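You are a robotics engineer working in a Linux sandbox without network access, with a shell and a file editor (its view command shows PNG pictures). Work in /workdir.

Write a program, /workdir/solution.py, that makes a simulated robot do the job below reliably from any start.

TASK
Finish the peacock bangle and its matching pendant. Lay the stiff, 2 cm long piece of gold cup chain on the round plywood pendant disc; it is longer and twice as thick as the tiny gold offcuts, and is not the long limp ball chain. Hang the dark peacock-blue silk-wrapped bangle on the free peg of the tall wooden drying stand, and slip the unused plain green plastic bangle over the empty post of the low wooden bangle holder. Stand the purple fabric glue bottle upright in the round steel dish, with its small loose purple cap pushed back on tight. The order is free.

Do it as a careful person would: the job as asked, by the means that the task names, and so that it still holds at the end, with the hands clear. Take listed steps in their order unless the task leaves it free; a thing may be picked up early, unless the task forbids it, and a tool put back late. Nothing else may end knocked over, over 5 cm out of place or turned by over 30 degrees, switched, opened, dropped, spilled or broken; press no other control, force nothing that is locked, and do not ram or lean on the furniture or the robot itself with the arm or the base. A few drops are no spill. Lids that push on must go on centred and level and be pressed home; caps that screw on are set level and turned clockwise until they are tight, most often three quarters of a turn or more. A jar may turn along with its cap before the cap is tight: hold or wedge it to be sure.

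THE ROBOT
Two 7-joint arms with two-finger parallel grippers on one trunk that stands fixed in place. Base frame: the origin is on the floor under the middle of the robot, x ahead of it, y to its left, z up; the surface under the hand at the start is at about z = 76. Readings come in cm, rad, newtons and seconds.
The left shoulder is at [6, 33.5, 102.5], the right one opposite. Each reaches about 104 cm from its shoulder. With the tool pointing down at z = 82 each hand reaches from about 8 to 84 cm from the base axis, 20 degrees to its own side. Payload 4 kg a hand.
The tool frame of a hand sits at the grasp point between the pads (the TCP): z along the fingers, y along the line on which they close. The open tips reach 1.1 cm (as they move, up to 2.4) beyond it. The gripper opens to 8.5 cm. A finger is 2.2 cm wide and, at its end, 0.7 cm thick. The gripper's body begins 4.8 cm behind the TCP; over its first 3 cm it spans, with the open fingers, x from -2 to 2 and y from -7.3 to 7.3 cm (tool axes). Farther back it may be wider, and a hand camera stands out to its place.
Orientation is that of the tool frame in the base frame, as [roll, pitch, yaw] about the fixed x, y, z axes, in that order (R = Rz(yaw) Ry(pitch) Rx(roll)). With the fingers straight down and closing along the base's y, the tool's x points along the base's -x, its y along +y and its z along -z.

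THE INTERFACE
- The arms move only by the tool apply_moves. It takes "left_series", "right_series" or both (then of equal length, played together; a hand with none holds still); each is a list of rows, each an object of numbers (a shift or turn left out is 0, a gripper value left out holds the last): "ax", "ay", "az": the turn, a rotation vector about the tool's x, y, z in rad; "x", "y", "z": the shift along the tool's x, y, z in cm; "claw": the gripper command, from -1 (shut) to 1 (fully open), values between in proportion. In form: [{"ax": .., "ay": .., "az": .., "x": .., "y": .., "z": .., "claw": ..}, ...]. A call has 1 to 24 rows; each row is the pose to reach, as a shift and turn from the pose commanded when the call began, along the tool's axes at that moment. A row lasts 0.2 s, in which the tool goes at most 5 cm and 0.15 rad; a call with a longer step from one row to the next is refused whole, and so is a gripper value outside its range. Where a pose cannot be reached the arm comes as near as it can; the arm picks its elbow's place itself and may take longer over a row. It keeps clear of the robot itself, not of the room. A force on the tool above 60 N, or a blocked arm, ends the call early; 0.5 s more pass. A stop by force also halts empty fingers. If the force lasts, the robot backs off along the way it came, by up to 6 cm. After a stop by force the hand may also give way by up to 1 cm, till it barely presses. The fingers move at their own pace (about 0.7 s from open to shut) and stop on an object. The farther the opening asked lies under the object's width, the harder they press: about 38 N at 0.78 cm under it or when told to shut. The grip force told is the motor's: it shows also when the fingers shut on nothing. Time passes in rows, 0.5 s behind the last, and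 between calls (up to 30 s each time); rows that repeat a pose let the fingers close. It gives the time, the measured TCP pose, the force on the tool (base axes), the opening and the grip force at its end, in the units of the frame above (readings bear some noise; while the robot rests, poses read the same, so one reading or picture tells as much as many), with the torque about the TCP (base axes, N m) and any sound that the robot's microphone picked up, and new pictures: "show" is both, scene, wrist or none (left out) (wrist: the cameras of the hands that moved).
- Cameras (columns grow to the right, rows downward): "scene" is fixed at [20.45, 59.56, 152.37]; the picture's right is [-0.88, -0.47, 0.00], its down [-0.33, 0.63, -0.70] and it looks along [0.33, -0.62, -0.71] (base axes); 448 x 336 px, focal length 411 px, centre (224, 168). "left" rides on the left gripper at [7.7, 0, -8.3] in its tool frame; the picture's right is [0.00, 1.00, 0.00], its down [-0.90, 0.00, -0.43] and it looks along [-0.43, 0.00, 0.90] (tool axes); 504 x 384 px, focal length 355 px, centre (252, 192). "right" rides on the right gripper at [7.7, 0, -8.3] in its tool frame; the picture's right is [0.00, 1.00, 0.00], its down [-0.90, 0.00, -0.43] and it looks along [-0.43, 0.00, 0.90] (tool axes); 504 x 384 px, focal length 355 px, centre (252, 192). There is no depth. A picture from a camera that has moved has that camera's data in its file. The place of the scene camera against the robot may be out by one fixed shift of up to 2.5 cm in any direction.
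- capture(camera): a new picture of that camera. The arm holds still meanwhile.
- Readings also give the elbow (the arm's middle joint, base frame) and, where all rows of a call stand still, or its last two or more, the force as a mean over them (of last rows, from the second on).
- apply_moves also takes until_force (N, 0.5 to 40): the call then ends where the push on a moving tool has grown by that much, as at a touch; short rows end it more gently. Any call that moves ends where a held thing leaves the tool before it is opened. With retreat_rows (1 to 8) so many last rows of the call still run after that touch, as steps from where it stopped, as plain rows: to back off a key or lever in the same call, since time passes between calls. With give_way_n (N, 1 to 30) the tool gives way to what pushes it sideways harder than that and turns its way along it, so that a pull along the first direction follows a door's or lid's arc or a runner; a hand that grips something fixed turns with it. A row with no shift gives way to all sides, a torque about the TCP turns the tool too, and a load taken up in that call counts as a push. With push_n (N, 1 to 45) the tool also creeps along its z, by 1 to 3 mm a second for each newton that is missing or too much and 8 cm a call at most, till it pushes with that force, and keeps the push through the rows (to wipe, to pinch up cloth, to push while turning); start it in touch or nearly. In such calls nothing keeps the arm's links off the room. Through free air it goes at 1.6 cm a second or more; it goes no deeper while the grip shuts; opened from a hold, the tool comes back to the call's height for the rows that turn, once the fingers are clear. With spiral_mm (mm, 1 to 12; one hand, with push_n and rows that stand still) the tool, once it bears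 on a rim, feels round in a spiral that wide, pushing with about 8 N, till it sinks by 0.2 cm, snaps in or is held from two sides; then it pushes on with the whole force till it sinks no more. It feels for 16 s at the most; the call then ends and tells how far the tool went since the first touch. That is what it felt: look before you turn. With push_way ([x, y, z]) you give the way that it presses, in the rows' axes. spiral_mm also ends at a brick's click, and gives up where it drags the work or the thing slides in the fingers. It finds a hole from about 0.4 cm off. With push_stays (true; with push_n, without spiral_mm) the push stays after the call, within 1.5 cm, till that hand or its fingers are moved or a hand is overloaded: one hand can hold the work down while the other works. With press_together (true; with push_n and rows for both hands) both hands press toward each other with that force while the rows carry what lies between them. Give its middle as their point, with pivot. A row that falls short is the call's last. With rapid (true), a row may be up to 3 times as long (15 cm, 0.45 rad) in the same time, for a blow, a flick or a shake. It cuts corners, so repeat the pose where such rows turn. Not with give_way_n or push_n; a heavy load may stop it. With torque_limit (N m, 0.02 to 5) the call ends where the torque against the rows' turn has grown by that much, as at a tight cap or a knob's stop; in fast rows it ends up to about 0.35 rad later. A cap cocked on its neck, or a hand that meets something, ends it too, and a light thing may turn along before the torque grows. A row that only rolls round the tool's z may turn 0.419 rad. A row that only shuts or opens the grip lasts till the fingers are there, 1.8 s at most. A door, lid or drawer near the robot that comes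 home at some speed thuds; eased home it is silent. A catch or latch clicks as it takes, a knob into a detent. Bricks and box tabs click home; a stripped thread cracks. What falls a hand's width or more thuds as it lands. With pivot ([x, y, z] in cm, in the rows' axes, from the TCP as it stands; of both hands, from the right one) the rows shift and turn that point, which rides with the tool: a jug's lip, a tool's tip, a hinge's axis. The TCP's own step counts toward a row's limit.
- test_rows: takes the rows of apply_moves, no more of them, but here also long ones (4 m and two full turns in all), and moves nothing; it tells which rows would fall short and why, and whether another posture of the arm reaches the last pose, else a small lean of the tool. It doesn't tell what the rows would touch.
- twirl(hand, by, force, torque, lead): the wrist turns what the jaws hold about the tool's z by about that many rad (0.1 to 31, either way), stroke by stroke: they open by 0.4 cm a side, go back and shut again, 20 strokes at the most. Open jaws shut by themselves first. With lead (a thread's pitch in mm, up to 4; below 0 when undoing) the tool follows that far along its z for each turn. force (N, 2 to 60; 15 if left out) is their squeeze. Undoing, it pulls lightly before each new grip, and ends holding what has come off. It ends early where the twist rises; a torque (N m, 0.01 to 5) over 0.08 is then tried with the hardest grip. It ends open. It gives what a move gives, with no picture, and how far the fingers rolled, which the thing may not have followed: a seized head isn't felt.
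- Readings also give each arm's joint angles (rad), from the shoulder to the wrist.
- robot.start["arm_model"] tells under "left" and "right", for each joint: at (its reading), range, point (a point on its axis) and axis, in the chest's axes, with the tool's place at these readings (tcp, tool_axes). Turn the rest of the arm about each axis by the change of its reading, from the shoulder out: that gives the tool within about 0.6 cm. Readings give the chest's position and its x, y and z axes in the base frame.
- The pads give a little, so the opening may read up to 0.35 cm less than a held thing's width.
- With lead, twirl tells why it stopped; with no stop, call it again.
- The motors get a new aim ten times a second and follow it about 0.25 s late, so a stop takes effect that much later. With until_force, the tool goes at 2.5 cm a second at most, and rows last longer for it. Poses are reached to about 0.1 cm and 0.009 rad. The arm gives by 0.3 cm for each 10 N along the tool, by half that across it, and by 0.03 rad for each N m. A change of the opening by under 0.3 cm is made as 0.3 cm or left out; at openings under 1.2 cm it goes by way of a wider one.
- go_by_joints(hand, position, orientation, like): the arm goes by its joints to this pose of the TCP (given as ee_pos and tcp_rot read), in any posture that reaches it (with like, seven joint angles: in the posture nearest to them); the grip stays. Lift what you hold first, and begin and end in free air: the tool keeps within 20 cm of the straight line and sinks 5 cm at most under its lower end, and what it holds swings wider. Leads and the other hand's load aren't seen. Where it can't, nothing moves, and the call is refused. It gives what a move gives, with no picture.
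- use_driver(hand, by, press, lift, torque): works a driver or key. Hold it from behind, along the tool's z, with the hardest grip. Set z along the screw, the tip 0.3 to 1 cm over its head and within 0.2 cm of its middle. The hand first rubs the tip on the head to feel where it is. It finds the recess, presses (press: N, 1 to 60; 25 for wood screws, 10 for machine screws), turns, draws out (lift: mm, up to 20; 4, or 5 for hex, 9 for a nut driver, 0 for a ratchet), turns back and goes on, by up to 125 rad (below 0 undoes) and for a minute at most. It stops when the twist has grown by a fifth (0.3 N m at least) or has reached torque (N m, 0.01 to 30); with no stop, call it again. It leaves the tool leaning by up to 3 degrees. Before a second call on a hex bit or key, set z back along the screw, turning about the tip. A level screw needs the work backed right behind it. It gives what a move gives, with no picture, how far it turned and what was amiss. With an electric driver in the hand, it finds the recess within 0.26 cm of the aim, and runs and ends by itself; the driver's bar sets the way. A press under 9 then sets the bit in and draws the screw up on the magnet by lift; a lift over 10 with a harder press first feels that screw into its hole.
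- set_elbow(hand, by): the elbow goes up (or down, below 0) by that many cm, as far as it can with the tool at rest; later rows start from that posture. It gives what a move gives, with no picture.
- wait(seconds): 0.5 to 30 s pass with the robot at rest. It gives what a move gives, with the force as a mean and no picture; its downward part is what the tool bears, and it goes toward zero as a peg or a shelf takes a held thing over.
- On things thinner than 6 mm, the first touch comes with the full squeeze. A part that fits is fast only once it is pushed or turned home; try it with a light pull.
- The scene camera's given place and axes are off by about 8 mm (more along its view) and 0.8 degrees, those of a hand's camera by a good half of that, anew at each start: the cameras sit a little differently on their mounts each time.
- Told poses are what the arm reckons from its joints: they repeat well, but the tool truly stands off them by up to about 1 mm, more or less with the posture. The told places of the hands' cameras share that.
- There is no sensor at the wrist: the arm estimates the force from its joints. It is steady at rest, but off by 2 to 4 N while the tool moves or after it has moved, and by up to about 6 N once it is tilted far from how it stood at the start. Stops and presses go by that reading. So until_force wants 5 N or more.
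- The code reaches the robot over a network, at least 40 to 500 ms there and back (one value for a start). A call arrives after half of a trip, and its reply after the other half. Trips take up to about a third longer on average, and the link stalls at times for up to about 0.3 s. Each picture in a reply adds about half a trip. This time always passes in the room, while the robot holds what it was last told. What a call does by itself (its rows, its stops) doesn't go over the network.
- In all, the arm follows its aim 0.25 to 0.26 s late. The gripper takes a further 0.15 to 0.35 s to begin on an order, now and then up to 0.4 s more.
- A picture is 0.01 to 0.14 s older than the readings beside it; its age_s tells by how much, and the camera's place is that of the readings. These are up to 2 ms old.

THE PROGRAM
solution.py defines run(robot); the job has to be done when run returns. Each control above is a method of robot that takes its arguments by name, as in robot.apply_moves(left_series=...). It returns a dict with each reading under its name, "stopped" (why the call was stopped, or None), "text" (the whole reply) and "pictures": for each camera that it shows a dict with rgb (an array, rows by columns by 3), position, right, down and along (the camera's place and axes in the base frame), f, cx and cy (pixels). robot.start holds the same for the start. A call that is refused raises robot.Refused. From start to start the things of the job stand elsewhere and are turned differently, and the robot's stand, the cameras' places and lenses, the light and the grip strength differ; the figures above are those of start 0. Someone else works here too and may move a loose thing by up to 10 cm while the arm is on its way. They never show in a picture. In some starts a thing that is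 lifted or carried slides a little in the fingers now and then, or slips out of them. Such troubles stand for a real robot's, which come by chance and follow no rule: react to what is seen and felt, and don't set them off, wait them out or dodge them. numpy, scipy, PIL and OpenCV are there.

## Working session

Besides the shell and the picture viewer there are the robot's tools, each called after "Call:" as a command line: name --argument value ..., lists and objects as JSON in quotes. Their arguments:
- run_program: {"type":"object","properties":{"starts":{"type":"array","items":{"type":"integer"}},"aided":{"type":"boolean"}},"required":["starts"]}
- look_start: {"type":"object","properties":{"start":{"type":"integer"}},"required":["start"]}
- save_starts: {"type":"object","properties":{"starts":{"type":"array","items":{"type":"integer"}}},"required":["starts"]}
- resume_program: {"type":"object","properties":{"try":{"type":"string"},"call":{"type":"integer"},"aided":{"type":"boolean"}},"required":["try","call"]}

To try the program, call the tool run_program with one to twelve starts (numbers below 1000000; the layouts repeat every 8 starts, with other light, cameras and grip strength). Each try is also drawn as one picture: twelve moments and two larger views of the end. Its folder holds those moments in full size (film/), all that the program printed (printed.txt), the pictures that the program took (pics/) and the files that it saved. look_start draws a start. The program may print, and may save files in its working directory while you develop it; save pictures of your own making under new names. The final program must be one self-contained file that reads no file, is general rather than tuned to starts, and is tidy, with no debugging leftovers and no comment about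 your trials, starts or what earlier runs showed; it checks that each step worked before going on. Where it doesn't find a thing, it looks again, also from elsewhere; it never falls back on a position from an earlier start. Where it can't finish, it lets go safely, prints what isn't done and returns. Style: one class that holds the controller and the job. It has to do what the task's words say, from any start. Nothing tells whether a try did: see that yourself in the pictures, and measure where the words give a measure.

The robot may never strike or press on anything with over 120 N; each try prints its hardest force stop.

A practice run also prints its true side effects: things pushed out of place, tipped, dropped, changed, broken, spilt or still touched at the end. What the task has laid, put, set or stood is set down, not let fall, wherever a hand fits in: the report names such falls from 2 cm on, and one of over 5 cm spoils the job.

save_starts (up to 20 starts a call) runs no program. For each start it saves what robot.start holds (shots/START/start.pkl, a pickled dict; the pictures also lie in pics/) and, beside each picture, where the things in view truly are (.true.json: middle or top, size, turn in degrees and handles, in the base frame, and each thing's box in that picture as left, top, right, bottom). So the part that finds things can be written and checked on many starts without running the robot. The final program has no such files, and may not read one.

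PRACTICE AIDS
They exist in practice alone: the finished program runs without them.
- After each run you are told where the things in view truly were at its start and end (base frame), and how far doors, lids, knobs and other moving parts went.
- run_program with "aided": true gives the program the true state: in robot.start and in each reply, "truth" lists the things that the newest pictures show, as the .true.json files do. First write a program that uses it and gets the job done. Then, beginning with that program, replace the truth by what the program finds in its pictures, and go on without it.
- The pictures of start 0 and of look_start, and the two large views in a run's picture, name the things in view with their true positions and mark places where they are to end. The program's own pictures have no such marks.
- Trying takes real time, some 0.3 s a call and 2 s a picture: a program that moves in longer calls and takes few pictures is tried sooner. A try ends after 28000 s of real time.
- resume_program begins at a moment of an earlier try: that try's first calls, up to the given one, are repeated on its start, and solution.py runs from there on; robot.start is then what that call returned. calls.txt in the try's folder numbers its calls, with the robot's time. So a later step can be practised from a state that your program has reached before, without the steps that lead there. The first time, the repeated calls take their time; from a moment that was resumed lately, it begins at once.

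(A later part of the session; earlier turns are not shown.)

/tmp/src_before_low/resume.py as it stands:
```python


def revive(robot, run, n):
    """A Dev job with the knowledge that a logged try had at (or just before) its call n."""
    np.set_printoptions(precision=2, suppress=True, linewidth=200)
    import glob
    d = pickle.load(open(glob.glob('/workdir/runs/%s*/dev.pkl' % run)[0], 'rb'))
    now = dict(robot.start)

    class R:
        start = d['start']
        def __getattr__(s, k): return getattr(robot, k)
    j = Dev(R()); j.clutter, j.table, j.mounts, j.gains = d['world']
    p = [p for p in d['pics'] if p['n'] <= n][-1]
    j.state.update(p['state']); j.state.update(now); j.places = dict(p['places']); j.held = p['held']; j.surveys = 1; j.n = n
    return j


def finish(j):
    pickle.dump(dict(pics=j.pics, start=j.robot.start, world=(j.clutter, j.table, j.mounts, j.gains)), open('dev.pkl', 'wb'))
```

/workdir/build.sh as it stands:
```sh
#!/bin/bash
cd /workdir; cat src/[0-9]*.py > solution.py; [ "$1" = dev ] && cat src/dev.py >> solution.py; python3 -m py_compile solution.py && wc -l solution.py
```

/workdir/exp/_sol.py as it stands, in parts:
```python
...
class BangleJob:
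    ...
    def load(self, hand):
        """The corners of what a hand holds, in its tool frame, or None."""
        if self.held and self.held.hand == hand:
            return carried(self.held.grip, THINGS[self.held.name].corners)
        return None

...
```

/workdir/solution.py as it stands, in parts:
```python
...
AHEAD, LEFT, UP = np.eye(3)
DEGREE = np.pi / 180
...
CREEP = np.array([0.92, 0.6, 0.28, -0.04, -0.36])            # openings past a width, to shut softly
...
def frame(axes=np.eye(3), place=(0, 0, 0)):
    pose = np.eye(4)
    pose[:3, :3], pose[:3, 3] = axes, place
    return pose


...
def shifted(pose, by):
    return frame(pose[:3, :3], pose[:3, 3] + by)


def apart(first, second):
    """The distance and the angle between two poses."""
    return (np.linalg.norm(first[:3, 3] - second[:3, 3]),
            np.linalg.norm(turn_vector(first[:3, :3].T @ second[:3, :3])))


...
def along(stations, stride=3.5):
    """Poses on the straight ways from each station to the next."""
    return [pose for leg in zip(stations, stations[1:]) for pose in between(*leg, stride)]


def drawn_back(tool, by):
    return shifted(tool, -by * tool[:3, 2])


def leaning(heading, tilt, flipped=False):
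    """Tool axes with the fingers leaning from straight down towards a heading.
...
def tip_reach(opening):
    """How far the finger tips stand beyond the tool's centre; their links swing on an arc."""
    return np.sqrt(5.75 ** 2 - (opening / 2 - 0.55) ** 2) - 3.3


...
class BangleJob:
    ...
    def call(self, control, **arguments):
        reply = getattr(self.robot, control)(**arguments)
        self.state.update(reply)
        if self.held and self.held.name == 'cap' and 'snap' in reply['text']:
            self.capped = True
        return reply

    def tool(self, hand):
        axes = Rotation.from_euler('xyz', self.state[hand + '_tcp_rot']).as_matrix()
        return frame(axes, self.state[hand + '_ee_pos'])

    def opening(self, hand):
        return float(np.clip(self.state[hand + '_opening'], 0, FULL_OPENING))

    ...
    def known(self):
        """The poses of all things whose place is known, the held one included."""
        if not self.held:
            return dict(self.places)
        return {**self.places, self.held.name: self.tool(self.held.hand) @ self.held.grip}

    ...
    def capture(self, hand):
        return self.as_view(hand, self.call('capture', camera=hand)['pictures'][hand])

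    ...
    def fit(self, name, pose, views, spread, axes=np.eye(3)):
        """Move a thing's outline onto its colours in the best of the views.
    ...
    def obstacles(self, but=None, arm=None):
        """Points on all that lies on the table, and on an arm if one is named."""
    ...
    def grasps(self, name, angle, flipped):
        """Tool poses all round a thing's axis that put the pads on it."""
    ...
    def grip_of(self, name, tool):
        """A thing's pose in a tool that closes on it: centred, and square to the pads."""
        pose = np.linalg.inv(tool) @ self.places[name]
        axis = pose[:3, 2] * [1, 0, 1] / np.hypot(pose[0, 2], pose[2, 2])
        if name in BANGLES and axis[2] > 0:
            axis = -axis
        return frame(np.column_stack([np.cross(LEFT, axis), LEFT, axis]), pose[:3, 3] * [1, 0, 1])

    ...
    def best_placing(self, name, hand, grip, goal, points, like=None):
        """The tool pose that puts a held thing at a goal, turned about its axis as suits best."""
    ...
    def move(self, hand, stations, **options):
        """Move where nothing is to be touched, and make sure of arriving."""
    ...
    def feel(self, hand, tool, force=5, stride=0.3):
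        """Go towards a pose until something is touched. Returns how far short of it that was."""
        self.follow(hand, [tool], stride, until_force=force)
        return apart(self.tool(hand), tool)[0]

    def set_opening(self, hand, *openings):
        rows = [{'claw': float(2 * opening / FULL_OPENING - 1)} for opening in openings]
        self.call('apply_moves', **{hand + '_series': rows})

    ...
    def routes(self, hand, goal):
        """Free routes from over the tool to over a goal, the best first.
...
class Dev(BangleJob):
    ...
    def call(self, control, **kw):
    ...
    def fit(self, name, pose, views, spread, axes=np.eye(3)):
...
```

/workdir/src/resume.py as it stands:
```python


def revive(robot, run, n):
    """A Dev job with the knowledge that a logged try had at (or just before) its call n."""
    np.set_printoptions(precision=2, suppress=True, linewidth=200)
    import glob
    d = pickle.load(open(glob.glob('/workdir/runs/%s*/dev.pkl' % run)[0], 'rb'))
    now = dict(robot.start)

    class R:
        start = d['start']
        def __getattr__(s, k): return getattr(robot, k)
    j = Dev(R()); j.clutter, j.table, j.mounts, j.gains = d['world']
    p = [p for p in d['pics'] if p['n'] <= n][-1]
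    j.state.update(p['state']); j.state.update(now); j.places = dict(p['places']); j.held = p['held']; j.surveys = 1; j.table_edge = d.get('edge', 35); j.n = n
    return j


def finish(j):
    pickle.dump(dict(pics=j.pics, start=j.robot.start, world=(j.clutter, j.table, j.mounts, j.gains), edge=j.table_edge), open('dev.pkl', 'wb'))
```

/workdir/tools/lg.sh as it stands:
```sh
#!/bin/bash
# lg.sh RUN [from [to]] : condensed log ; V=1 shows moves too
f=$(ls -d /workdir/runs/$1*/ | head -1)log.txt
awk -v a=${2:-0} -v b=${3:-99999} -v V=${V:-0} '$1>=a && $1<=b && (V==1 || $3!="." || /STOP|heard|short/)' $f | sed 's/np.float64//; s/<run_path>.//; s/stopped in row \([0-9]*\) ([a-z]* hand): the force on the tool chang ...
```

```bash
cd /workdir; V=1 W=110 tools/lg.sh 030_start36 152 161 | cut -c1-100; cat > exp/x7.py <<'E'

def run(robot):
    j = revive(robot, '030_start36', 161); hand = 'right'
    MODE = 'present'
    P = j.places['green']
    if MODE == 'wall':
        j.set_opening(hand, 2.4)
        ax = leaning(-15 * DEGREE, 0)
        g = frame(ax, P[:3, 3] - 3.27 * ax[:, 1]); g[2, 3] = j.table + 0.2 + tip_reach(0.4)
    else:
        g = min(j.grasps('green', 35, False), key=lambda o: apart(o[1], j.tool(hand))[1])[1]
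    j.move(hand, [drawn_back(g, 5)]); j.move(hand, [g], stride=0.7)
    j.set_opening(hand, *([] if MODE == 'wall' else 6.8 + CREEP), 0)
    j.held = Record(name='green', hand=hand, grip=np.linalg.inv(j.tool(hand)) @ P, tries=0); del j.places['green']
    base = shifted(j.tool(hand), 3 * UP); j.move(hand, [base], stride=1.5)
    out = []; total = 3
    try:
        for k in list(range(1, 4)) + list(range(2, -1, -1)) + list(range(1, 4)) + list(range(2, -1, -1)) + list(range(1, 4)):
            j.move(hand, [shifted(base, k * np.array([-8, 6, 0]))], stride=2); total += 10
            v = j.capture(hand); T = j.tool(hand)
            f = j.fit('green', T @ j.held.grip, [v], (.5, .1, .5, .1, .2, 0), T[:3, :3]); G = np.linalg.inv(T) @ f.pose
            out.append('%d w%.2f %s %.0f' % (total, j.opening(hand), (G[:3, 3] - j.held.grip[:3, 3]).round(2), np.degrees(np.arctan2(G[0, 2], -G[2, 2]))))
    except Setback as e:
        out.append('%s after %d at %s' % (e, total, j.tool(hand)[:3, 3]))
    print('; '.join(out)); finish(j)
E
./build.sh dev; cat src/resume.py exp/x7.py >> solution.py
```

```text
153 271 . l 21 [52.58 34.55 112.1] hd-6 t28 w2.51 g0.1 F [0 0 0] q [0.8 0. 0.9 1.7 -0.1 0.9 0.] e144
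154 274 . l 10 [41.89 55.89 112.19] hd31 t20 w2.51 g0.1 F [0 1 2] q [0.5 -0. 1.1 1.7 0. 1.1 0.1] e14
155 274 . r 1 [76.6 -30.39 95.51] hd75 t90 w8.53 g0.1 F [0 2 2] q [-0.4 1.4 -0.1 0.7 -1.4 1.7 2.1] e
157 280 . r 21 [67.56 -12.19 95.55] hd34 t37 w8.53 g0.1 F [0 -1 2] q [0.5 0.6 0.5 1.7 -1. 0.6 0.8] e
158 282 . r 11 [63.36 -3.91 95.42] hd-15 t35 w8.53 g0.0 F [0 -1 1] q [1.3 0.9 1.2 1.5 -0.6 0.8 -0.4]
159 285 set_elbow r 0 [63.41 -3.94 95.47] hd-15 t35 w8.53 g0.1 F [-1 0 1] q [1. 0.7 0.4 1.5 0.3 0.7 
160 287 . r 5 [63.42 -3.92 85.8] hd-15 t35 w8.53 g0.0 F [0 -1 0] q [1. 0.8 0.5 1.6 0.3 0.5 -1.2] e13
161 287 FIT green [68.48 -5.29 76.64] ax [0. 0. 1.] d [-0.02 0.02 0.] 0deg m0.93 v1.00 c0.00
1604 solution.py
```

Call:
resume_program --try "030_start36" --call 161

```text
start 36: the program ran to its end; ended at 332 s after 34 calls; force stops 0; side effects: thread wisp was pushed out of place; bangle green is still touched; picture: runs/031_start36/film.png
truly, at the start (base frame, cm): gold cup chain middle [66.4, 5.7, 76.2], turned 51.0 degrees; plywood pendant disc middle [42.3, 8.9, 76.1], turned -38.0 degrees; peacock silk bangle middle [70.1, 14.2, 76.6], turned -90.0 degrees; drying peg top [45.0, -30.5, 92.7], turned -90.0 degrees; plastic bangle middle [68.5, -5.4, 76.6], turned -90.0 degrees; front bangle post top [42.4, 31.0, 77.4], turned -90.0 degrees; fabric glue bottle middle [63.2, 0.3, 77.9], turned 94.0 degrees; steel dish middle [81.4, -12.5, 77.6], turned -84.0 degrees; beaded silk bangle middle [48.0, -19.5, 89.7], turned -90.0 degrees; beaded silk bangle middle [45.6, -19.5, 89.7], turned -90.0 degrees; beaded silk bangle middle [43.2, -19.5, 89.7], turned -90.0 degrees; drying stand middle [46.0, -25.0, 84.7], turned -90.0 degrees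; tweezer leg middle [62.3, -20.0, 76.4], turned to -0.0 degrees (shut 0.0, open 5.0); tweezers middle [63.5, -19.4, 76.4], turned -2.0 degrees; round stone middle [62.1, -28.0, 76.5], turned 35.0 degrees; round stone middle [62.7, -29.3, 76.5], turned -14.0 degrees
truly, at the end (base frame, cm): gold cup chain middle [66.4, 5.7, 76.2], turned 51.0 degrees; plywood pendant disc middle [42.3, 8.9, 76.1], turned -38.0 degrees; peacock silk bangle middle [70.1, 14.2, 76.6], turned -90.0 degrees; drying peg top [45.0, -30.5, 92.7], turned -90.0 degrees; plastic bangle middle [44.7, 12.7, 79.5], turned -96.0 degrees; front bangle post top [42.4, 31.0, 77.4], turned -90.0 degrees; fabric glue bottle middle [81.8, -12.6, 84.0], turned -135.0 degrees; steel dish middle [81.5, -12.6, 77.6], turned -84.0 degrees; thread wisp middle [53.0, 5.9, 76.0]; bangle holder middle [47.0, 31.0, 80.6], turned -90.0 degrees; pearl bead chain middle [62.9, 12.4, 76.1]; plastic bangle middle [51.7, 30.8, 81.7], turned -36.0 degrees; plastic bangle middle [51.4, 30.8, 79.3], turned -72.0 degrees; plastic bangle middle [51.6, 31.0, 80.5], turned -54.0 degrees; plastic bangle middle [51.5, 31.1, 82.9], turned -18.0 degrees; plastic bangle middle [51.6, 31.0, 78.1], turned -90.0 degrees
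truly, parts that move: tweezer leg turns from 0 (shut) to 5 (open) degrees: -0 at the start, -0 to -0 on the way, -0 at the end
13 w6.79 [-0.12 -0.02 -0.02] 32; 23 w6.79 [-0.11 -0.   -0.07] 31; 33 w6.79 [-0.08  0.02 -0.05] 33; 43 w6.79 [-0.1  -0.01 -0.01] 33; 53 w6.79 [-0.11  0.01 -0.03] 32; 63 w6.79 [-0.1  -0.03 -0.03] 32; 73 w6.79 [-0.09 -0.01 -0.06] 32; 83 w6.76 [ 0.   -0.02  0.08] 32; 93 w6.76 [ 0.01 -0.01  0.02] 32; 103 w6.76 [-0.08 -0.01  0.08] 32; 113 w6.76 [-0.13 -0.01  0.13] 32; 123 w6.76 [-0.08 -0.01  0.07] 32; 133 w6.76 [-0.05 -0.01 -0.01] 30; 143 w6.76 [-0.09 -0.01  0.05] 32; 153 w6.76 [-0.05 -0.    0.07] 33
```

```bash
cd /workdir; V=1 W=100 tools/lg.sh 021_start27 108 118 | cut -c1-90; V=1 W=100 tools/lg.sh 021_start28 338 348| cut -c1-90; cat > exp/x8.py <<'E'

def run(robot):
    j = revive(robot, '021_start27', 110); hand = 'right'
    P = j.places['cap']
    j.set_opening(hand, 3)
    g = frame(leaning(0, 0), P[:3, 3]); g[2, 3] = j.table + 0.3 + tip_reach(1.3)
    j.move(hand, [shifted(j.tool(hand), 6 * UP), drawn_back(g, 6)]); j.move(hand, [g], stride=0.7)
    j.set_opening(hand, 0)
    j.held = Record(name='cap', hand=hand, grip=np.linalg.inv(j.tool(hand)) @ P, tries=0); del j.places['cap']
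    base = shifted(j.tool(hand), 3 * UP); j.move(hand, [base], stride=1.5)
    out = []; total = 3
    try:
        for k in (list(range(1, 4)) + list(range(2, -1, -1))) * 3:
            j.move(hand, [shifted(base, k * np.array([7, -2, 0]))], stride=2); total += 7.3
            v = j.capture(hand); T = j.tool(hand)
            out.append('%d w%.2f g%.0f' % (total, j.opening(hand), j.state[hand + '_grasp_force']))
    except Setback as e:
        out.append('%s after %d at %s' % (e, total, j.tool(hand)[:3, 3]))
    print('; '.join(out)); finish(j)
E
./build.sh dev; cat src/resume.py exp/x8.py >> solution.py
```

```text
108 172 . r 21 [43.15 0.86 97.93] hd1 t55 w2.94 g0.1 F [-1 0 3] q [1. 0.4 -0.2 2.1 -1.7 -1
109 173 . r 6 [43.25 0.94 84.35] hd-0 t55 w2.94 g0.1 F [-1 0 2] q [1.1 0.8 -0.2 2.2 -1.4 -
110 173 FIT cap [51.97 0.99 77.49] ax [0. 0. 1.] d [-0.02 0.01 0.] 0deg m0.89 v1.00 c0.00
111 175 . r 4 [46.54 0.97 82.13] hd-0 t55 w2.94 g0.0 F [-2 0 2] q [1.1 0.8 -0.1 2.1 -1.3 -
112 178 . r 13 {'until_force': 10} [50.62 1. 79.12] hd0 t55 w2.94 g0.0 F [-1 -1 2] q [1. 0
113 178 FIT cap [51.95 0.96 77.49] ax [0. 0. 1.] d [-0.02 -0.04 0.] 0deg m0.94 v0.96 c0.00
114 179 . r 3 [50.53 0.95 79.27] hd0 t55 w2.94 g0.1 F [-1 -1 1] q [1. 0.9 -0.1 2. -1.2 -1.
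115 181 . r 1 [50.53 0.96 79.27] hd0 t55 w1.15 g30.4 F [-1 -1 1] q [1. 0.9 -0.1 2. -1.2 -1
115 181 == lift 
116 182 . r 5 [50.52 1.02 83.2] hd0 t55 w1.15 g30.0 F [-2 1 1] q [1. 0.8 -0.1 2.1 -1.2 -0.
116 182 == put cap
118 186 . r 22 [68.98 -8.03 98.92] hd7 t55 w0.00 g24.5 F [-1 0 3] q [0.5 0.5 -0. 1.8 -1.2 
118 186 SETBACK glue cap the right hand was stopped: stopped in row 13 (right hand): the h
338 690 . l 10 [65.01 13.58 107.63] hd-0 t43 w8.52 g0.0 F [-1 1 -1] q [0.7 0.3 0.3 1.6 0.4
339 692 . l 9 [65.19 13.69 85.19] hd0 t43 w8.52 g0.1 F [-2 1 -1] q [0.9 0.8 0.7 1.9 0.4 -0
340 692 FIT peacock [71.92 13.67 76.62] ax [0. 0. 1.] d [0.06 0.07 0.] 0deg m0.91 v0.99 c0
341 694 . l 4 [67.83 13.65 82.4] hd1 t43 w8.52 g0.1 F [-1 0 -1] q [0.8 0.9 0.6 1.9 0.4 -0.
342 698 . l 13 {'until_force': 10} [71.26 13.62 78.66] hd-0 t43 w8.52 g0.1 F [-2 1 1] q [0
343 698 FIT peacock [71.91 13.67 76.62] ax [0. 0. 1.] d [-0.01 0. 0.] 0deg m0.72 v0.86 c0.
344 700 . l 3 [71.27 13.62 78.67] hd-0 t43 w8.52 g0.0 F [-2 2 1] q [0.8 1. 0.6 1.7 0.4 -0.
345 704 . l 6 [71.31 13.61 79.03] hd-1 t43 w5.20 g9.5 F [-2 2 4] q [0.8 1. 0.6 1.8 0.4 -0.
345 704 == lift 
346 705 . l 5 [71.27 13.66 82.74] hd-0 t43 w5.17 g9.3 F [-2 1 -2] q [0.7 0.9 0.5 1.7 0.5 -
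346 705 == put peacock
348 710 . l 21 [57.97 -2.3 101.83] hd-8 t38 w4.76 g0.1 F [-1 1 -1] q [0.7 0.5 -0.2 1.6 0.7
348 710 SETBACK peacock bangle the left hand was stopped: stopped in row 17 (left hand): t
1604 solution.py
```

Call:
resume_program --try "021_start27" --call 110

```text
start 27: the program ran to its end; ended at 192 s after 14 calls; force stops 0; side effects: none; picture: runs/032_start27/film.png
truly, at the start (base frame, cm): gold cup chain middle [36.8, 11.5, 76.2], turned 170.0 degrees; plywood pendant disc middle [47.7, 13.9, 76.1], turned 152.0 degrees; peacock silk bangle middle [75.1, 14.2, 76.6], turned -90.0 degrees; drying peg top [50.0, -30.5, 92.7], turned -90.0 degrees; plastic bangle middle [73.5, -5.4, 76.6], turned -90.0 degrees; front bangle post top [47.4, 31.0, 77.4], turned -90.0 degrees; fabric glue bottle middle [68.2, 0.3, 77.9], turned 94.0 degrees; steel dish middle [91.4, -18.2, 77.6], turned 161.0 degrees; beaded silk bangle middle [48.2, -19.5, 89.7], turned -90.0 degrees; beaded silk bangle middle [50.6, -19.5, 89.7], turned -90.0 degrees; beaded silk bangle middle [53.0, -19.5, 89.7], turned -90.0 degrees; drying stand middle [51.0, -25.0, 84.7], turned -90.0 degrees; plastic bangle middle [56.5, 31.1, 82.9], turned -18.0 degrees; plastic bangle middle [56.7, 30.8, 81.7], turned -36.0 degrees; plastic bangle middle [56.6, 31.0, 80.5], turned -54.0 degrees; plastic bangle middle [56.4, 30.8, 79.3], turned -72.0 degrees
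truly, at the end (base frame, cm): gold cup chain middle [36.8, 11.5, 76.2], turned 170.0 degrees; plywood pendant disc middle [47.7, 13.9, 76.1], turned 152.0 degrees; peacock silk bangle middle [75.1, 14.2, 76.6], turned -90.0 degrees; drying peg top [50.0, -30.5, 92.7], turned -90.0 degrees; plastic bangle middle [73.5, -5.4, 76.6], turned -90.0 degrees; front bangle post top [47.4, 31.0, 77.4], turned -90.0 degrees; fabric glue bottle middle [91.4, -18.1, 84.0], turned -89.0 degrees; steel dish middle [91.4, -18.2, 77.6], turned 161.0 degrees; glue cap middle [64.0, -2.5, 77.5], turned -89.0 degrees; pearl bead chain middle [67.9, 12.4, 76.1]; gold ball chain middle [72.3, 10.1, 76.1]; tweezers middle [68.5, -19.4, 76.4], turned -2.0 degrees; beaded silk bangle middle [53.0, -19.5, 89.7], turned -90.0 degrees; tweezer leg middle [67.3, -20.0, 76.4], turned to -0.0 degrees (shut 0.0, open 5.0); silk thread spool middle [80.3, -2.0, 77.4], turned 166.0 degrees; beaded silk bangle middle [50.6, -19.5, 89.7], turned -90.0 degrees
truly, parts that move: lamp shade turns from -35 (shut) to 35 (open) degrees: -0.3 at the start, -0.3 to -0.3 on the way, -0.3 at the end; tweezer leg turns from 0 (shut) to 5 (open) degrees: -0 at the start, -0 to -0 on the way, -0 at the end
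10 w1.31 g30; 17 w1.31 g30; 24 w1.31 g31; 32 w1.31 g30; it slipped out of the fingers after 32 at [59.03 -1.03 81.67]
```

```bash
cd /workdir; cat > exp/x9.py <<'E'

def run(robot):
    j = revive(robot, '030_start36', 171); hand = 'right'; out = []
    j.held.grip = j.grip_of.__func__(Record(places={'green': j.known()['green']}), 'green', j.tool(hand))
    def look(tag):
        v = j.capture(hand); T = j.tool(hand)
        f = j.fit('green', T @ j.held.grip, [v], (.5, .1, .5, .1, .2, 0), T[:3, :3]); G = np.linalg.inv(T) @ f.pose
        out.append('%s z%.0f w%.2f %s %.0f m%.2f' % (tag, T[2, 3], j.opening(hand), G[:3, 3].round(2), np.degrees(np.arctan2(G[0, 2], -G[2, 2])), f.match))
    goal = j.goal('green'); tool = j.best_placing('green', hand, j.held.grip, goal, j.obstacles()).tool; start = shifted(tool, goal.stations[0])
    R = along([j.tool(hand)] + j.routes(hand, start)[0] + [start], 2)
    try:
        look('0')
        for k in range(0, len(R), 5):
            j.move(hand, R[k:k + 5], stride=2); look(k)
        for k in range(4):
            j.call('wait', seconds=3); look('wait')
        for k in range(3):
            j.feel(hand, shifted(j.tool(hand), -3 * UP), force=8, stride=.5); look('down')
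    except Setback as e:
        out.append('%s at %s' % (e, j.tool(hand)[:3, 3]))
    print('\n'.join(out)); finish(j)
E
./build.sh dev; cat src/resume.py exp/x9.py >> solution.py
```

```text
1604 solution.py
```

Call:
resume_program --try "030_start36" --call 171

```text
start 36: the program ran to its end; ended at 356 s after 33 calls; force stops 0; side effects: bangle green is still touched; picture: runs/033_start36/film.png
truly, at the start (base frame, cm): gold cup chain middle [66.4, 5.7, 76.2], turned 51.0 degrees; plywood pendant disc middle [42.3, 8.9, 76.1], turned -38.0 degrees; peacock silk bangle middle [70.1, 14.2, 76.6], turned -90.0 degrees; drying peg top [45.0, -30.5, 92.7], turned -90.0 degrees; plastic bangle middle [68.5, -5.4, 76.6], turned -90.0 degrees; front bangle post top [42.4, 31.0, 77.4], turned -90.0 degrees; fabric glue bottle middle [63.2, 0.3, 77.9], turned 94.0 degrees; steel dish middle [81.4, -12.5, 77.6], turned -84.0 degrees; beaded silk bangle middle [48.0, -19.5, 89.7], turned -90.0 degrees; beaded silk bangle middle [45.6, -19.5, 89.7], turned -90.0 degrees; beaded silk bangle middle [43.2, -19.5, 89.7], turned -90.0 degrees; drying stand middle [46.0, -25.0, 84.7], turned -90.0 degrees; tweezer leg middle [62.3, -20.0, 76.4], turned to -0.0 degrees (shut 0.0, open 5.0); tweezers middle [63.5, -19.4, 76.4], turned -2.0 degrees; round stone middle [62.1, -28.0, 76.5], turned 35.0 degrees; round stone middle [62.7, -29.3, 76.5], turned -14.0 degrees
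truly, at the end (base frame, cm): plywood pendant disc middle [42.3, 8.9, 76.1], turned -38.0 degrees; peacock silk bangle middle [70.1, 14.2, 76.6], turned -90.0 degrees; drying peg top [45.0, -30.5, 92.7], turned -90.0 degrees; plastic bangle middle [42.7, 31.1, 79.1], turned -21.0 degrees; front bangle post top [42.4, 31.0, 77.4], turned -90.0 degrees; fabric glue bottle middle [81.8, -12.6, 84.0], turned -135.0 degrees; steel dish middle [81.5, -12.6, 77.6], turned -84.0 degrees; bangle holder middle [47.0, 31.0, 80.6], turned -90.0 degrees; plastic bangle middle [51.4, 30.8, 79.3], turned -72.0 degrees; plastic bangle middle [51.6, 31.0, 80.5], turned -54.0 degrees; plastic bangle middle [51.7, 30.8, 81.7], turned -36.0 degrees; plastic bangle middle [51.5, 31.1, 82.9], turned -18.0 degrees; plastic bangle middle [51.6, 31.0, 78.1], turned -90.0 degrees; silk strand middle [58.7, 45.1, 76.1]; silk strand middle [65.0, 42.9, 76.1]; gold ball chain middle [67.3, 10.1, 76.1]
truly, parts that move: tweezer leg turns from 0 (shut) to 5 (open) degrees: -0 at the start, -0 to -0 on the way, -0 at the end
0 z81 w6.79 [-1.05  0.02  1.57] 32 m0.89
0 z82 w6.76 [-0.9   0.    1.62] 30 m0.89
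5 z82 w6.76 [-0.88  0.    1.73] 31 m0.88
10 z82 w6.76 [-0.88  0.02  1.69] 31 m0.89
15 z82 w6.76 [-0.86  0.02  1.68] 30 m0.90
20 z82 w6.76 [-0.87  0.02  1.71] 31 m0.88
25 z83 w6.76 [-0.82  0.02  1.75] 31 m0.89
30 z91 w6.76 [-0.81  0.02  1.53] 27 m0.76
35 z93 w6.76 [-0.75  0.03  1.38] 28 m0.65
40 z90 w6.76 [-0.7   0.04  1.34] 26 m0.67
wait z90 w6.76 [-0.69  0.03  1.32] 25 m0.67
wait z90 w6.76 [-0.7   0.03  1.4 ] 26 m0.66
wait z90 w6.76 [-0.68  0.04  1.31] 25 m0.68
wait z90 w6.76 [-0.66  0.02  1.26] 25 m0.67
down z87 w6.76 [-0.71  0.03  1.36] 27 m0.66
down z84 w6.76 [-0.76  0.05  1.45] 28 m0.63
down z81 w6.76 [-0.72  0.    1.29] 25 m0.63
```

```bash
cd /workdir; cat > exp/x10.py <<'E'

def run(robot):
    j = revive(robot, '030_start36', 177); hand = 'right'; out = []
    def look(tag):
        v = j.capture(hand); T = j.tool(hand)
        f = j.fit('green', T @ j.held.grip, [v], (.5, .1, .5, .1, .2, 0), T[:3, :3]); G = np.linalg.inv(T) @ f.pose
        out.append('%s z%.1f w%.2f %s %.0f m%.2f' % (tag, T[2, 3], j.opening(hand), G[:3, 3].round(2), np.degrees(np.arctan2(G[0, 2], -G[2, 2])), f.match))
    try:
        look('0')
        for k in range(2):
            j.call('wait', seconds=3); look('wait')
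        for k in range(5):
            j.move(hand, [shifted(j.tool(hand), UP)], stride=.5); look('up')
        for k in range(4):
            j.feel(hand, shifted(j.tool(hand), -3 * UP), force=8, stride=.5); look('down')
    except Setback as e:
        out.append('%s at %s' % (e, j.tool(hand)[:3, 3]))
    print('\n'.join(out)); finish(j)
E
./build.sh dev; cat src/resume.py exp/x10.py >> solution.py
```

```text
1604 solution.py
```

Call:
resume_program --try "030_start36" --call 177

```text
start 36: the program ran to its end; ended at 352 s after 23 calls; force stops 0; side effects: bangle green is still touched; picture: runs/034_start36/film.png
truly, at the start (base frame, cm): gold cup chain middle [66.4, 5.7, 76.2], turned 51.0 degrees; plywood pendant disc middle [42.3, 8.9, 76.1], turned -38.0 degrees; peacock silk bangle middle [70.1, 14.2, 76.6], turned -90.0 degrees; drying peg top [45.0, -30.5, 92.7], turned -90.0 degrees; plastic bangle middle [68.5, -5.4, 76.6], turned -90.0 degrees; front bangle post top [42.4, 31.0, 77.4], turned -90.0 degrees; fabric glue bottle middle [63.2, 0.3, 77.9], turned 94.0 degrees; steel dish middle [81.4, -12.5, 77.6], turned -84.0 degrees; beaded silk bangle middle [48.0, -19.5, 89.7], turned -90.0 degrees; beaded silk bangle middle [45.6, -19.5, 89.7], turned -90.0 degrees; beaded silk bangle middle [43.2, -19.5, 89.7], turned -90.0 degrees; drying stand middle [46.0, -25.0, 84.7], turned -90.0 degrees; tweezer leg middle [62.3, -20.0, 76.4], turned to -0.0 degrees (shut 0.0, open 5.0); tweezers middle [63.5, -19.4, 76.4], turned -2.0 degrees; round stone middle [62.1, -28.0, 76.5], turned 35.0 degrees; round stone middle [62.7, -29.3, 76.5], turned -14.0 degrees
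truly, at the end (base frame, cm): plywood pendant disc middle [42.3, 8.9, 76.1], turned -38.0 degrees; peacock silk bangle middle [70.1, 14.2, 76.6], turned -90.0 degrees; drying peg top [45.0, -30.5, 92.7], turned -90.0 degrees; plastic bangle middle [42.3, 30.7, 80.8], turned -16.0 degrees; front bangle post top [42.4, 31.0, 77.4], turned -90.0 degrees; fabric glue bottle middle [81.8, -12.6, 84.0], turned -135.0 degrees; steel dish middle [81.5, -12.6, 77.6], turned -84.0 degrees; bangle holder middle [47.0, 31.0, 80.6], turned -90.0 degrees; plastic bangle middle [51.5, 31.1, 82.9], turned -18.0 degrees; plastic bangle middle [51.7, 30.8, 81.7], turned -36.0 degrees; plastic bangle middle [51.6, 31.0, 80.5], turned -54.0 degrees; plastic bangle middle [51.4, 30.8, 79.3], turned -72.0 degrees; plastic bangle middle [51.6, 31.0, 78.1], turned -90.0 degrees; silk strand middle [58.7, 45.1, 76.1]; silk strand middle [65.0, 42.9, 76.1]; gold ball chain middle [67.3, 10.1, 76.1]
truly, parts that move: tweezer leg turns from 0 (shut) to 5 (open) degrees: -0 at the start, -0 to -0 on the way, -0 at the end
0 z89.5 w6.79 [-0.89 -0.01  1.22] 26 m0.69
wait z89.5 w6.79 [-0.85  0.01  1.17] 26 m0.69
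wait z89.5 w6.79 [-0.93  0.01  1.29] 26 m0.69
up z90.6 w6.79 [-0.9   0.01  1.31] 28 m0.68
up z91.6 w6.79 [-0.88  0.06  1.24] 28 m0.69
up z92.5 w6.79 [-0.83  0.06  1.22] 27 m0.67
up z93.6 w6.79 [-0.92  0.02  1.25] 28 m0.67
up z94.6 w6.79 [-0.83  0.05  1.22] 27 m0.65
down z91.6 w6.79 [-0.89  0.06  1.19] 26 m0.68
down z88.6 w6.79 [-0.86  0.06  1.22] 27 m0.69
down z85.6 w6.79 [-0.9   0.08  1.25] 27 m0.66
down z82.6 w6.79 [-0.97  0.02  1.35] 29 m0.66
```

```bash
cd /workdir; V=1 W=330 tools/lg.sh 030_start39 192 270 | sed 's/{.until_force.: \([0-9]*\)}/u\1/; s/ F \[[^]]*\]//' | awk '/TEST/{n++; if(n>2 && n<22 || n>23 && n<44) next} {print}' | head -48
```

```text
192 366 . l 10 [63.53 15.93 85.24] hd-15 t43 w8.51 g0.1 q [0.7 0.7 0.5 2.1 -2.5 0.4 2.3] e135 
193 366 FIT peacock [70.06 14.23 76.59] ax [0. 0. 1.] d [-0.01 -0.03 0.] 0deg m0.87 v1.00 c0.07
194 367 . l 4 [66.1 15.31 82.31] hd-15 t43 w8.51 g0.0 q [0.6 0.8 0.5 2. -2.5 0.4 2.3] e132 
195 371 . l 13 u10 [69.4 14.41 78.76] hd-15 t43 w8.51 g0.1 q [0.6 0.9 0.5 1.9 -2.5 0.4 2.3] e128 
196 371 FIT peacock [70. 14.25 76.59] ax [0. 0. 1.] d [-0.06 0.01 0.] 0deg m0.75 v0.93 c0.05
197 372 . l 3 [69.43 14.4 78.67] hd-15 t43 w8.51 g0.1 q [0.6 0.9 0.4 1.9 -2.5 0.4 2.3] e128 
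198 375 . l 6 [69.43 14.39 78.8] hd-15 t43 w5.15 g13.4 q [0.6 0.9 0.5 1.9 -2.5 0.4 2.3] e128 
198 375 == lift 
199 377 . l 5 [69.4 14.41 81.72] hd-15 t43 w5.09 g10.2 q [0.6 0.8 0.4 1.9 -2.5 0.3 2.3] e131 
199 377 == put peacock
201 395 . l 21 [56.72 -0.1 83.3] hd-11 t37 w5.09 g10.2 q [1.1 0.7 0.5 1.9 -2.1 -0. 2.5] e133 
202 400 . l 21 [37.14 -10.24 83.81] hd-6 t32f w5.06 g10.7 q [0.6 1. -1.1 1.8 -1.6 -1.3 3.1] e126 left hand out of reach, approached as far as the arm can: row 21 (row 21: joint 7 at its end (1 is at the shoulder); short by 1.2 cm and 0.07 rad)
203 401 . l 21 [37.1 -10.23 83.77] hd-6 t32f w5.06 g10.8 q [0.6 1. -1.1 1.8 -1.6 -1.3 3.1] e126 left hand out of reach, approached as far as the arm can: row 1 (row 1: joint 7 at its end (1 is at the shoulder); short by 2.2 cm and 0.122 rad)
203 401 SETBACK peacock bangle the arm did not follow
204 402 == put peacock
205 402 TEST left left hand would fall short: row 2, 3, 4, 5, 6, 7, 8, 9, 10, 11 (row 2: joint 7 at its end (1 is at the shoulder); short by 2.2 cm and 0.105 rad; another posture of the arm reaches the last pose)
206 402 TEST left left hand would fall short: row 2, 3, 4, 5, 6, 7, 8, 9, 10, 11 (row 2: joint 7 at its end (1 is at the shoulder); short by 2.3 cm and 0.087 rad; another posture of the arm reaches the last pose)
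224 411 . l 11 [37.14 -10.12 84.27] hd-7 t32f w5.06 g10.3 q [0.6 1. -1.1 1.8 -1.6 -1.3 3.1] e126 left hand out of reach, approached as far as the arm can: row 1 (row 1: joint 7 at its end (1 is at the shoulder); short by 2.7 cm and 0.0 rad)
225 411 REFUSED go_by_joints it found no way there; nothing moved
225 411 SETBACK peacock bangle it found no way there; nothing moved
226 413 == put peacock
229 413 TEST left left hand would fall short: row 2, 3, 4, 5, 6, 7, 8, 9, 10, 11 (row 2: joint 7 at its end (1 is at the shoulder); short by 2.8 cm and 0.07 rad; another posture of the arm reaches the last pose)
230 413 TEST left left hand would fall short: row 1, 2, 3, 4, 5, 6, 7, 8, 9, 10, 11 (row 1: joint 7 at its end (1 is at the shoulder); short by 13.1 cm and 0.0 rad; another posture of the arm reaches the last pose)
247 422 . l 10 [37.17 -10.12 84.57] hd-7 t32f w5.06 g10.0 q [0.6 1. -1.2 1.8 -1.6 -1.4 3.1] e125 left hand out of reach, approached as far as the arm can: row 1 (row 1: joint 7 at its end (1 is at the shoulder); short by 3.2 cm and 0.0 rad)
248 422 REFUSED go_by_joints it found no way there; nothing moved
248 422 SETBACK peacock bangle it found no way there; nothing moved
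249 424 == set_aside 
251 434 . l 21 [57.51 0.34 81.91] hd-30 t43 w5.06 g10.9 q [-0.1 1.3 -1.3 2. -0.9 -1.1 1.5] e115 
252 437 set_elbow l 0 [57.46 0.29 81.94] hd-30 t43 w5.06 g9.9 q [0.4 0.8 -0.3 2. -0.5 -0.4 0.5] e133 
253 440 . l 15 u5 [57.5 0.27 78.83] hd-30 t43 w5.09 g10.8 q [0.4 0.8 -0.3 2. -0.4 -0.5 0.5] e131 STOP r14 touch
253 440 == release 
254 442 . l 1 [57.5 0.27 78.83] hd-30 t43 w8.51 g0.0 q [0.4 0.8 -0.3 2. -0.4 -0.5 0.5] e131 
255 444 . l 7 [52.25 3.31 85.43] hd-30 t43 w8.51 g0.0 q [0.4 0.6 -0.3 2.2 -0.5 -0.4 0.4] e137 
255 444 == look_round 
256 445 . l 1 [52.24 3.3 85.41] hd-30 t43 w8.51 g0.0 q [0.4 0.6 -0.3 2.2 -0.5 -0.4 0.4] e137 
258 450 . l 20 [54.48 13.06 104.48] hd-75 t40 w8.51 g0.1 q [0.3 0.4 0.3 1.7 -0.9 1.1 1.8] e142 
261 456 . l 21 [46.16 -1.27 104.51] hd6 t35 w8.51 g0.1 q [1.6 0.4 0.9 1.7 0.2 0.8 -1.] e141 
262 458 . l 5 [44.92 -3.65 104.43] hd15 t40 w8.51 g0.0 q [1.7 0.6 1. 1.6 0.2 0.9 -1.3] e138 
265 462 . l 15 [54.17 2.27 107.58] hd-29 t20 w8.51 g0.0 q [0.9 0.4 0.5 1.4 -0.2 1.1 0.1] e141 
266 462 FIT stand [45.92 -25.07 84.74] ax [1. 0. 0.] d [-0.02 -0.06 0.] 0deg m0.98 v0.27 c0.00
266 462 FIT holder [46.8 30.94 80.54] ax [1. -0.01 0.] d [0.12 0.12 0.] 0deg m0.85 v0.15 c0.03
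266 462 FIT dish [85.47 -13.6 78.04] ax [0. 0. 1.] d [-0.01 0.33 0.] 0deg m0.86 v0.33 c0.05
266 462 FIT disc [32.66 7.28 76.14] ax [0. 0. 1.] d [-0.12 -0.15 0.] 0deg m0.85 v0.44 c0.06
266 462 FIT chain [40.8 18.7 76.17] ax [-0.93 0.37 0.] d [0.04 -0.01 0.] 0deg m0.62 v1.00 c0.00
266 462 FIT peacock [58.35 -0.1 76.59] ax [0. 0. 1.] d [0. 0. 0.] 0deg m0.85 v1.00 c0.01
266 462 PLAN peacock ('left', (2.6))
266 462 == pick peacock
267 469 . l 1 [54.16 2.27 107.58] hd-29 t20 w8.51 g0.2 q [0.9 0.4 0.5 1.4 -0.2 1.1 0.1] e141 
```

```bash
cd /workdir; for s in 32 33 34 35 36 37 38 39; do echo "-- $s"; V=1 W=400 tools/lg.sh 030_start$s | awk '/== lift/{buf=""} {buf=buf"\n"$0} /== bring_in peacock/{print buf; exit}' | grep -v "FIT\|==" | sed 's/{.until_force.: \([0-9]*\)}/u\1/; s/ F \[[^]]*\]//; s/ w[0-9.]* g[0-9.]*//' | cut -c1-120; done; python3 - <<'E'
import pickle
d=pickle.load(open('/workdir/runs/030_start39/dev.pkl','rb')); print(d['start']['arm_model']['left']['range'])
E
```

```text
-- 32

195 384 . r 5 [74.76 9.36 81.72] hd-15 t43f q [0.7 1.2 -0.4 0.8 1.2 1. 1.5] e116 
197 400 . r 21 [73.49 -15.16 84.3] hd-11 t37f q [0.2 0.9 -0.3 1.5 1.2 0.6 0.5] e130 
198 405 . r 21 [66.8 -35.91 95.7] hd-6 t31 q [-0.4 0.5 -0.5 1.7 0.7 0.5 0.3] e139 
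199 409 . r 20 [40.03 -35.6 100.65] hd2 t27 q [-0.9 -0.2 -0.6 2.2 -0.4 0.6 0.6] e144 
200 411 . r 5 [39.98 -35.6 92.76] hd0 t27 q [-0.9 0. -0.7 2.4 -0.2 0.2 0.3] e145 
202 413 . r 3 [40.11 -35.52 92.85] hd-1 t27 q [-0.8 0. -0.7 2.4 -0.1 0.2 0.2] e145 
-- 33

197 349 . l 5 [73.92 19.33 81.53] hd-15 t50 q [-0.3 1. -0.7 1.8 -0.6 -0.6 1.1] e124 
199 362 . l 21 [53.51 11.58 83.52] hd-12 t43 q [0.2 0.7 -0.5 2.3 -0.8 -0.7 1.6] e135 
200 369 . l 21 [40.41 -12.52 83.59] hd-4 t34f q [1.6 0.8 0.6 1.8 0.2 0.4 1.2] e131 
201 373 . l 13 [39.94 -25.6 83.61] hd1 t30f q [1.4 1. 0.4 1.1 0.3 0.9 1.7] e126 
202 374 . l 5 [40.01 -25.75 92.76] hd1 t30f q [1.4 0.9 0.4 1. 0.2 1.1 1.8] e129 
204 376 . l 3 [40.36 -25.38 92.96] hd-2 t30f q [1.4 0.9 0.4 1.1 0.2 1. 1.8] e130 
-- 34

196 373 . l 5 [79.35 14.42 81.71] hd-15 t43 q [0.2 0.9 -0. 1.5 -0.4 -0. 0.4] e128 
198 386 . l 21 [66.03 -0.45 83.51] hd-10 t44 q [1. 0.9 0.5 1.7 -0.1 -0. 0.6] e129 
199 392 . l 21 [45.39 -12.43 83.54] hd-4 t45f q [1.6 0.9 0.7 1.8 0.7 0.3 0.5] e128 
200 396 . l 16 [44.64 -30.61 83.07] hd-0 t47f q [1.4 1.1 0.2 1. 0.7 1. 1.4] e120 
201 397 . l 5 [44.78 -30.58 92.15] hd-0 t47f q [1.4 1. 0.2 0.9 0.7 1.1 1.5] e124 
203 399 . l 3 [45.16 -30.61 92.26] hd0 t47f q [1.4 1. 0.2 0.9 0.7 1.1 1.6] e124 
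-- 35

193 374 . l 5 [74.12 14.55 81.66] hd-15 t50 q [0.1 0.9 -0.2 1.8 -0.2 -0.4 0.3] e129 
194 374 TEST left left hand would fall short: row 20, 21, 22, 23, 24 (row 20: joint 7 at its end (1 is at the shoulder);
195 374 TEST left left hand would fall short: row 21, 22, 23, 24 (row 21: joint 7 at its end (1 is at the shoulder); sho
196 374 TEST left left hand would fall short: row 20, 21, 22, 23, 24 (row 20: joint 7 at its end (1 is at the shoulder);
197 374 TEST left left hand would fall short: row 21, 22, 23, 24 (row 21: joint 7 at its end (1 is at the shoulder); sho
199 387 . l 21 [66.86 5.07 101.3] hd-16 t48 q [0.8 0.5 0.4 1.7 -0.1 0.1 0.4] e140 
200 392 . l 21 [53.03 -13.03 101.17] hd-17 t45f q [1.4 0.6 0.6 1.6 0.3 0.4 0.8] e138 
201 397 . l 22 [39.68 -30.34 101.27] hd-18 t43f q [1.5 0.8 0.3 1.1 0.5 0.9 1.5] e133 
202 399 . l 5 [39.76 -30.33 92.27] hd-17 t42f q [1.5 0.9 0.3 1.2 0.6 0.7 1.4] e130 
204 401 . l 3 [40.39 -30.35 92.38] hd-16 t42f q [1.5 0.9 0.4 1.2 0.5 0.7 1.4] e130 
-- 36

407 701 . l 5 [47.43 -2.76 81.79] hd-135 t43f q [0.2 1.1 -0.3 1.2 -0.4 1.2 -1.] e123 
409 714 . l 21 [31.11 -20.11 84.39] hd-33 t14 q [1.3 0.7 0.1 1.5 0.1 0.7 -1.5] e134 
410 718 . l 17 [35.13 -30.44 98.83] hd1 t27 q [1.4 0.9 0.2 0.7 0.3 1.4 -1.3] e127 
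411 719 . l 4 [35.17 -30.63 92.91] hd1 t27 q [1.4 1. 0.2 0.8 0.3 1.3 -1.4] e126 
413 721 . l 3 [35.24 -30.5 93.09] hd1 t27 q [1.4 1. 0.2 0.8 0.3 1.3 -1.4] e126 
-- 37

196 380 . l 5 [79.21 19.51 81.66] hd-15 t50 q [-0.1 1. -0.5 1.6 -0.5 -0.4 0.8] e126 
198 396 . l 21 [66.62 4.92 83.62] hd-10 t46 q [0.7 0.8 0.2 1.8 -0.7 -0.3 1.4] e132 
199 403 . l 21 [46. -5.95 83.66] hd-5 t42f q [1.6 0.9 0.8 2. 0.3 0.1 0.9] e130 
200 408 . l 18 [44.65 -25.54 83.35] hd-0 t40f q [1.4 1. 0.3 1.2 0.6 0.8 1.5] e125 
201 409 . l 5 [44.83 -25.53 92.44] hd-0 t40f q [1.4 0.9 0.2 1.1 0.6 1. 1.6] e129 
203 411 . l 3 [44.95 -25.45 92.5] hd-2 t39f q [1.4 0.9 0.2 1.1 0.6 0.9 1.6] e129 
-- 38

216 392 . l 5 [79.99 9.78 81.7] hd-15 t43 q [0.4 1. 0.1 1.4 -0.2 0. 0.2] e127 
218 406 . l 21 [64.83 -5.88 83.4] hd-14 t45 q [1.1 0.9 0.6 1.7 0.1 -0. 0.4] e128 
219 412 . l 21 [44.31 -20.4 83.42] hd-14 t47f q [1.6 0.9 0.5 1.7 1. 0.3 0.3] e128 
220 415 . l 12 [44.85 -35.27 83.02] hd-13 t49f q [1.4 1.1 0.2 1. 0.9 0.8 1.1] e120 
221 416 . l 5 [44.9 -35.33 92.11] hd-14 t49f q [1.4 1. 0.1 1. 0.9 0.9 1.2] e125 
223 418 . l 3 [45.23 -35.34 92.13] hd-13 t49f q [1.4 1. 0.1 0.9 0.8 0.9 1.3] e124 
-- 39

277 485 . l 5 [57.74 0.3 81.67] hd-30 t43 q [0.5 0.7 -0.1 2. -0.3 -0.4 0.3] e133 
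279 502 . l 21 [33.74 -10.14 83.66] hd-16 t33f q [1.7 0.7 0.7 2. 0.3 0.2 0.6] e135 
280 507 . l 21 [34.61 -28.45 101.72] hd-2 t27f q [1.4 0.8 0.1 0.8 0.4 1.4 1.7] e131 
281 509 . l 4 [35.16 -30.54 101.75] hd0 t27f q [1.4 0.9 0.1 0.6 0.4 1.5 1.8] e127 
282 510 . l 5 [35.1 -30.45 92.79] hd-1 t27f q [1.4 1. 0.1 0.8 0.4 1.3 1.7] e127 
284 512 . l 3 [35.73 -30.43 92.94] hd-0 t27f q [1.4 1. 0.1 0.8 0.4 1.3 1.7] e127 
[[-3.05433, 3.05433], [-2.19911, 2.19911], [-3.05433, 3.05433], [0.03491, 2.53073], [-3.05433, 3.05433], [-2.04204, 2.04204], [-3.05433, 3.05433]]
```

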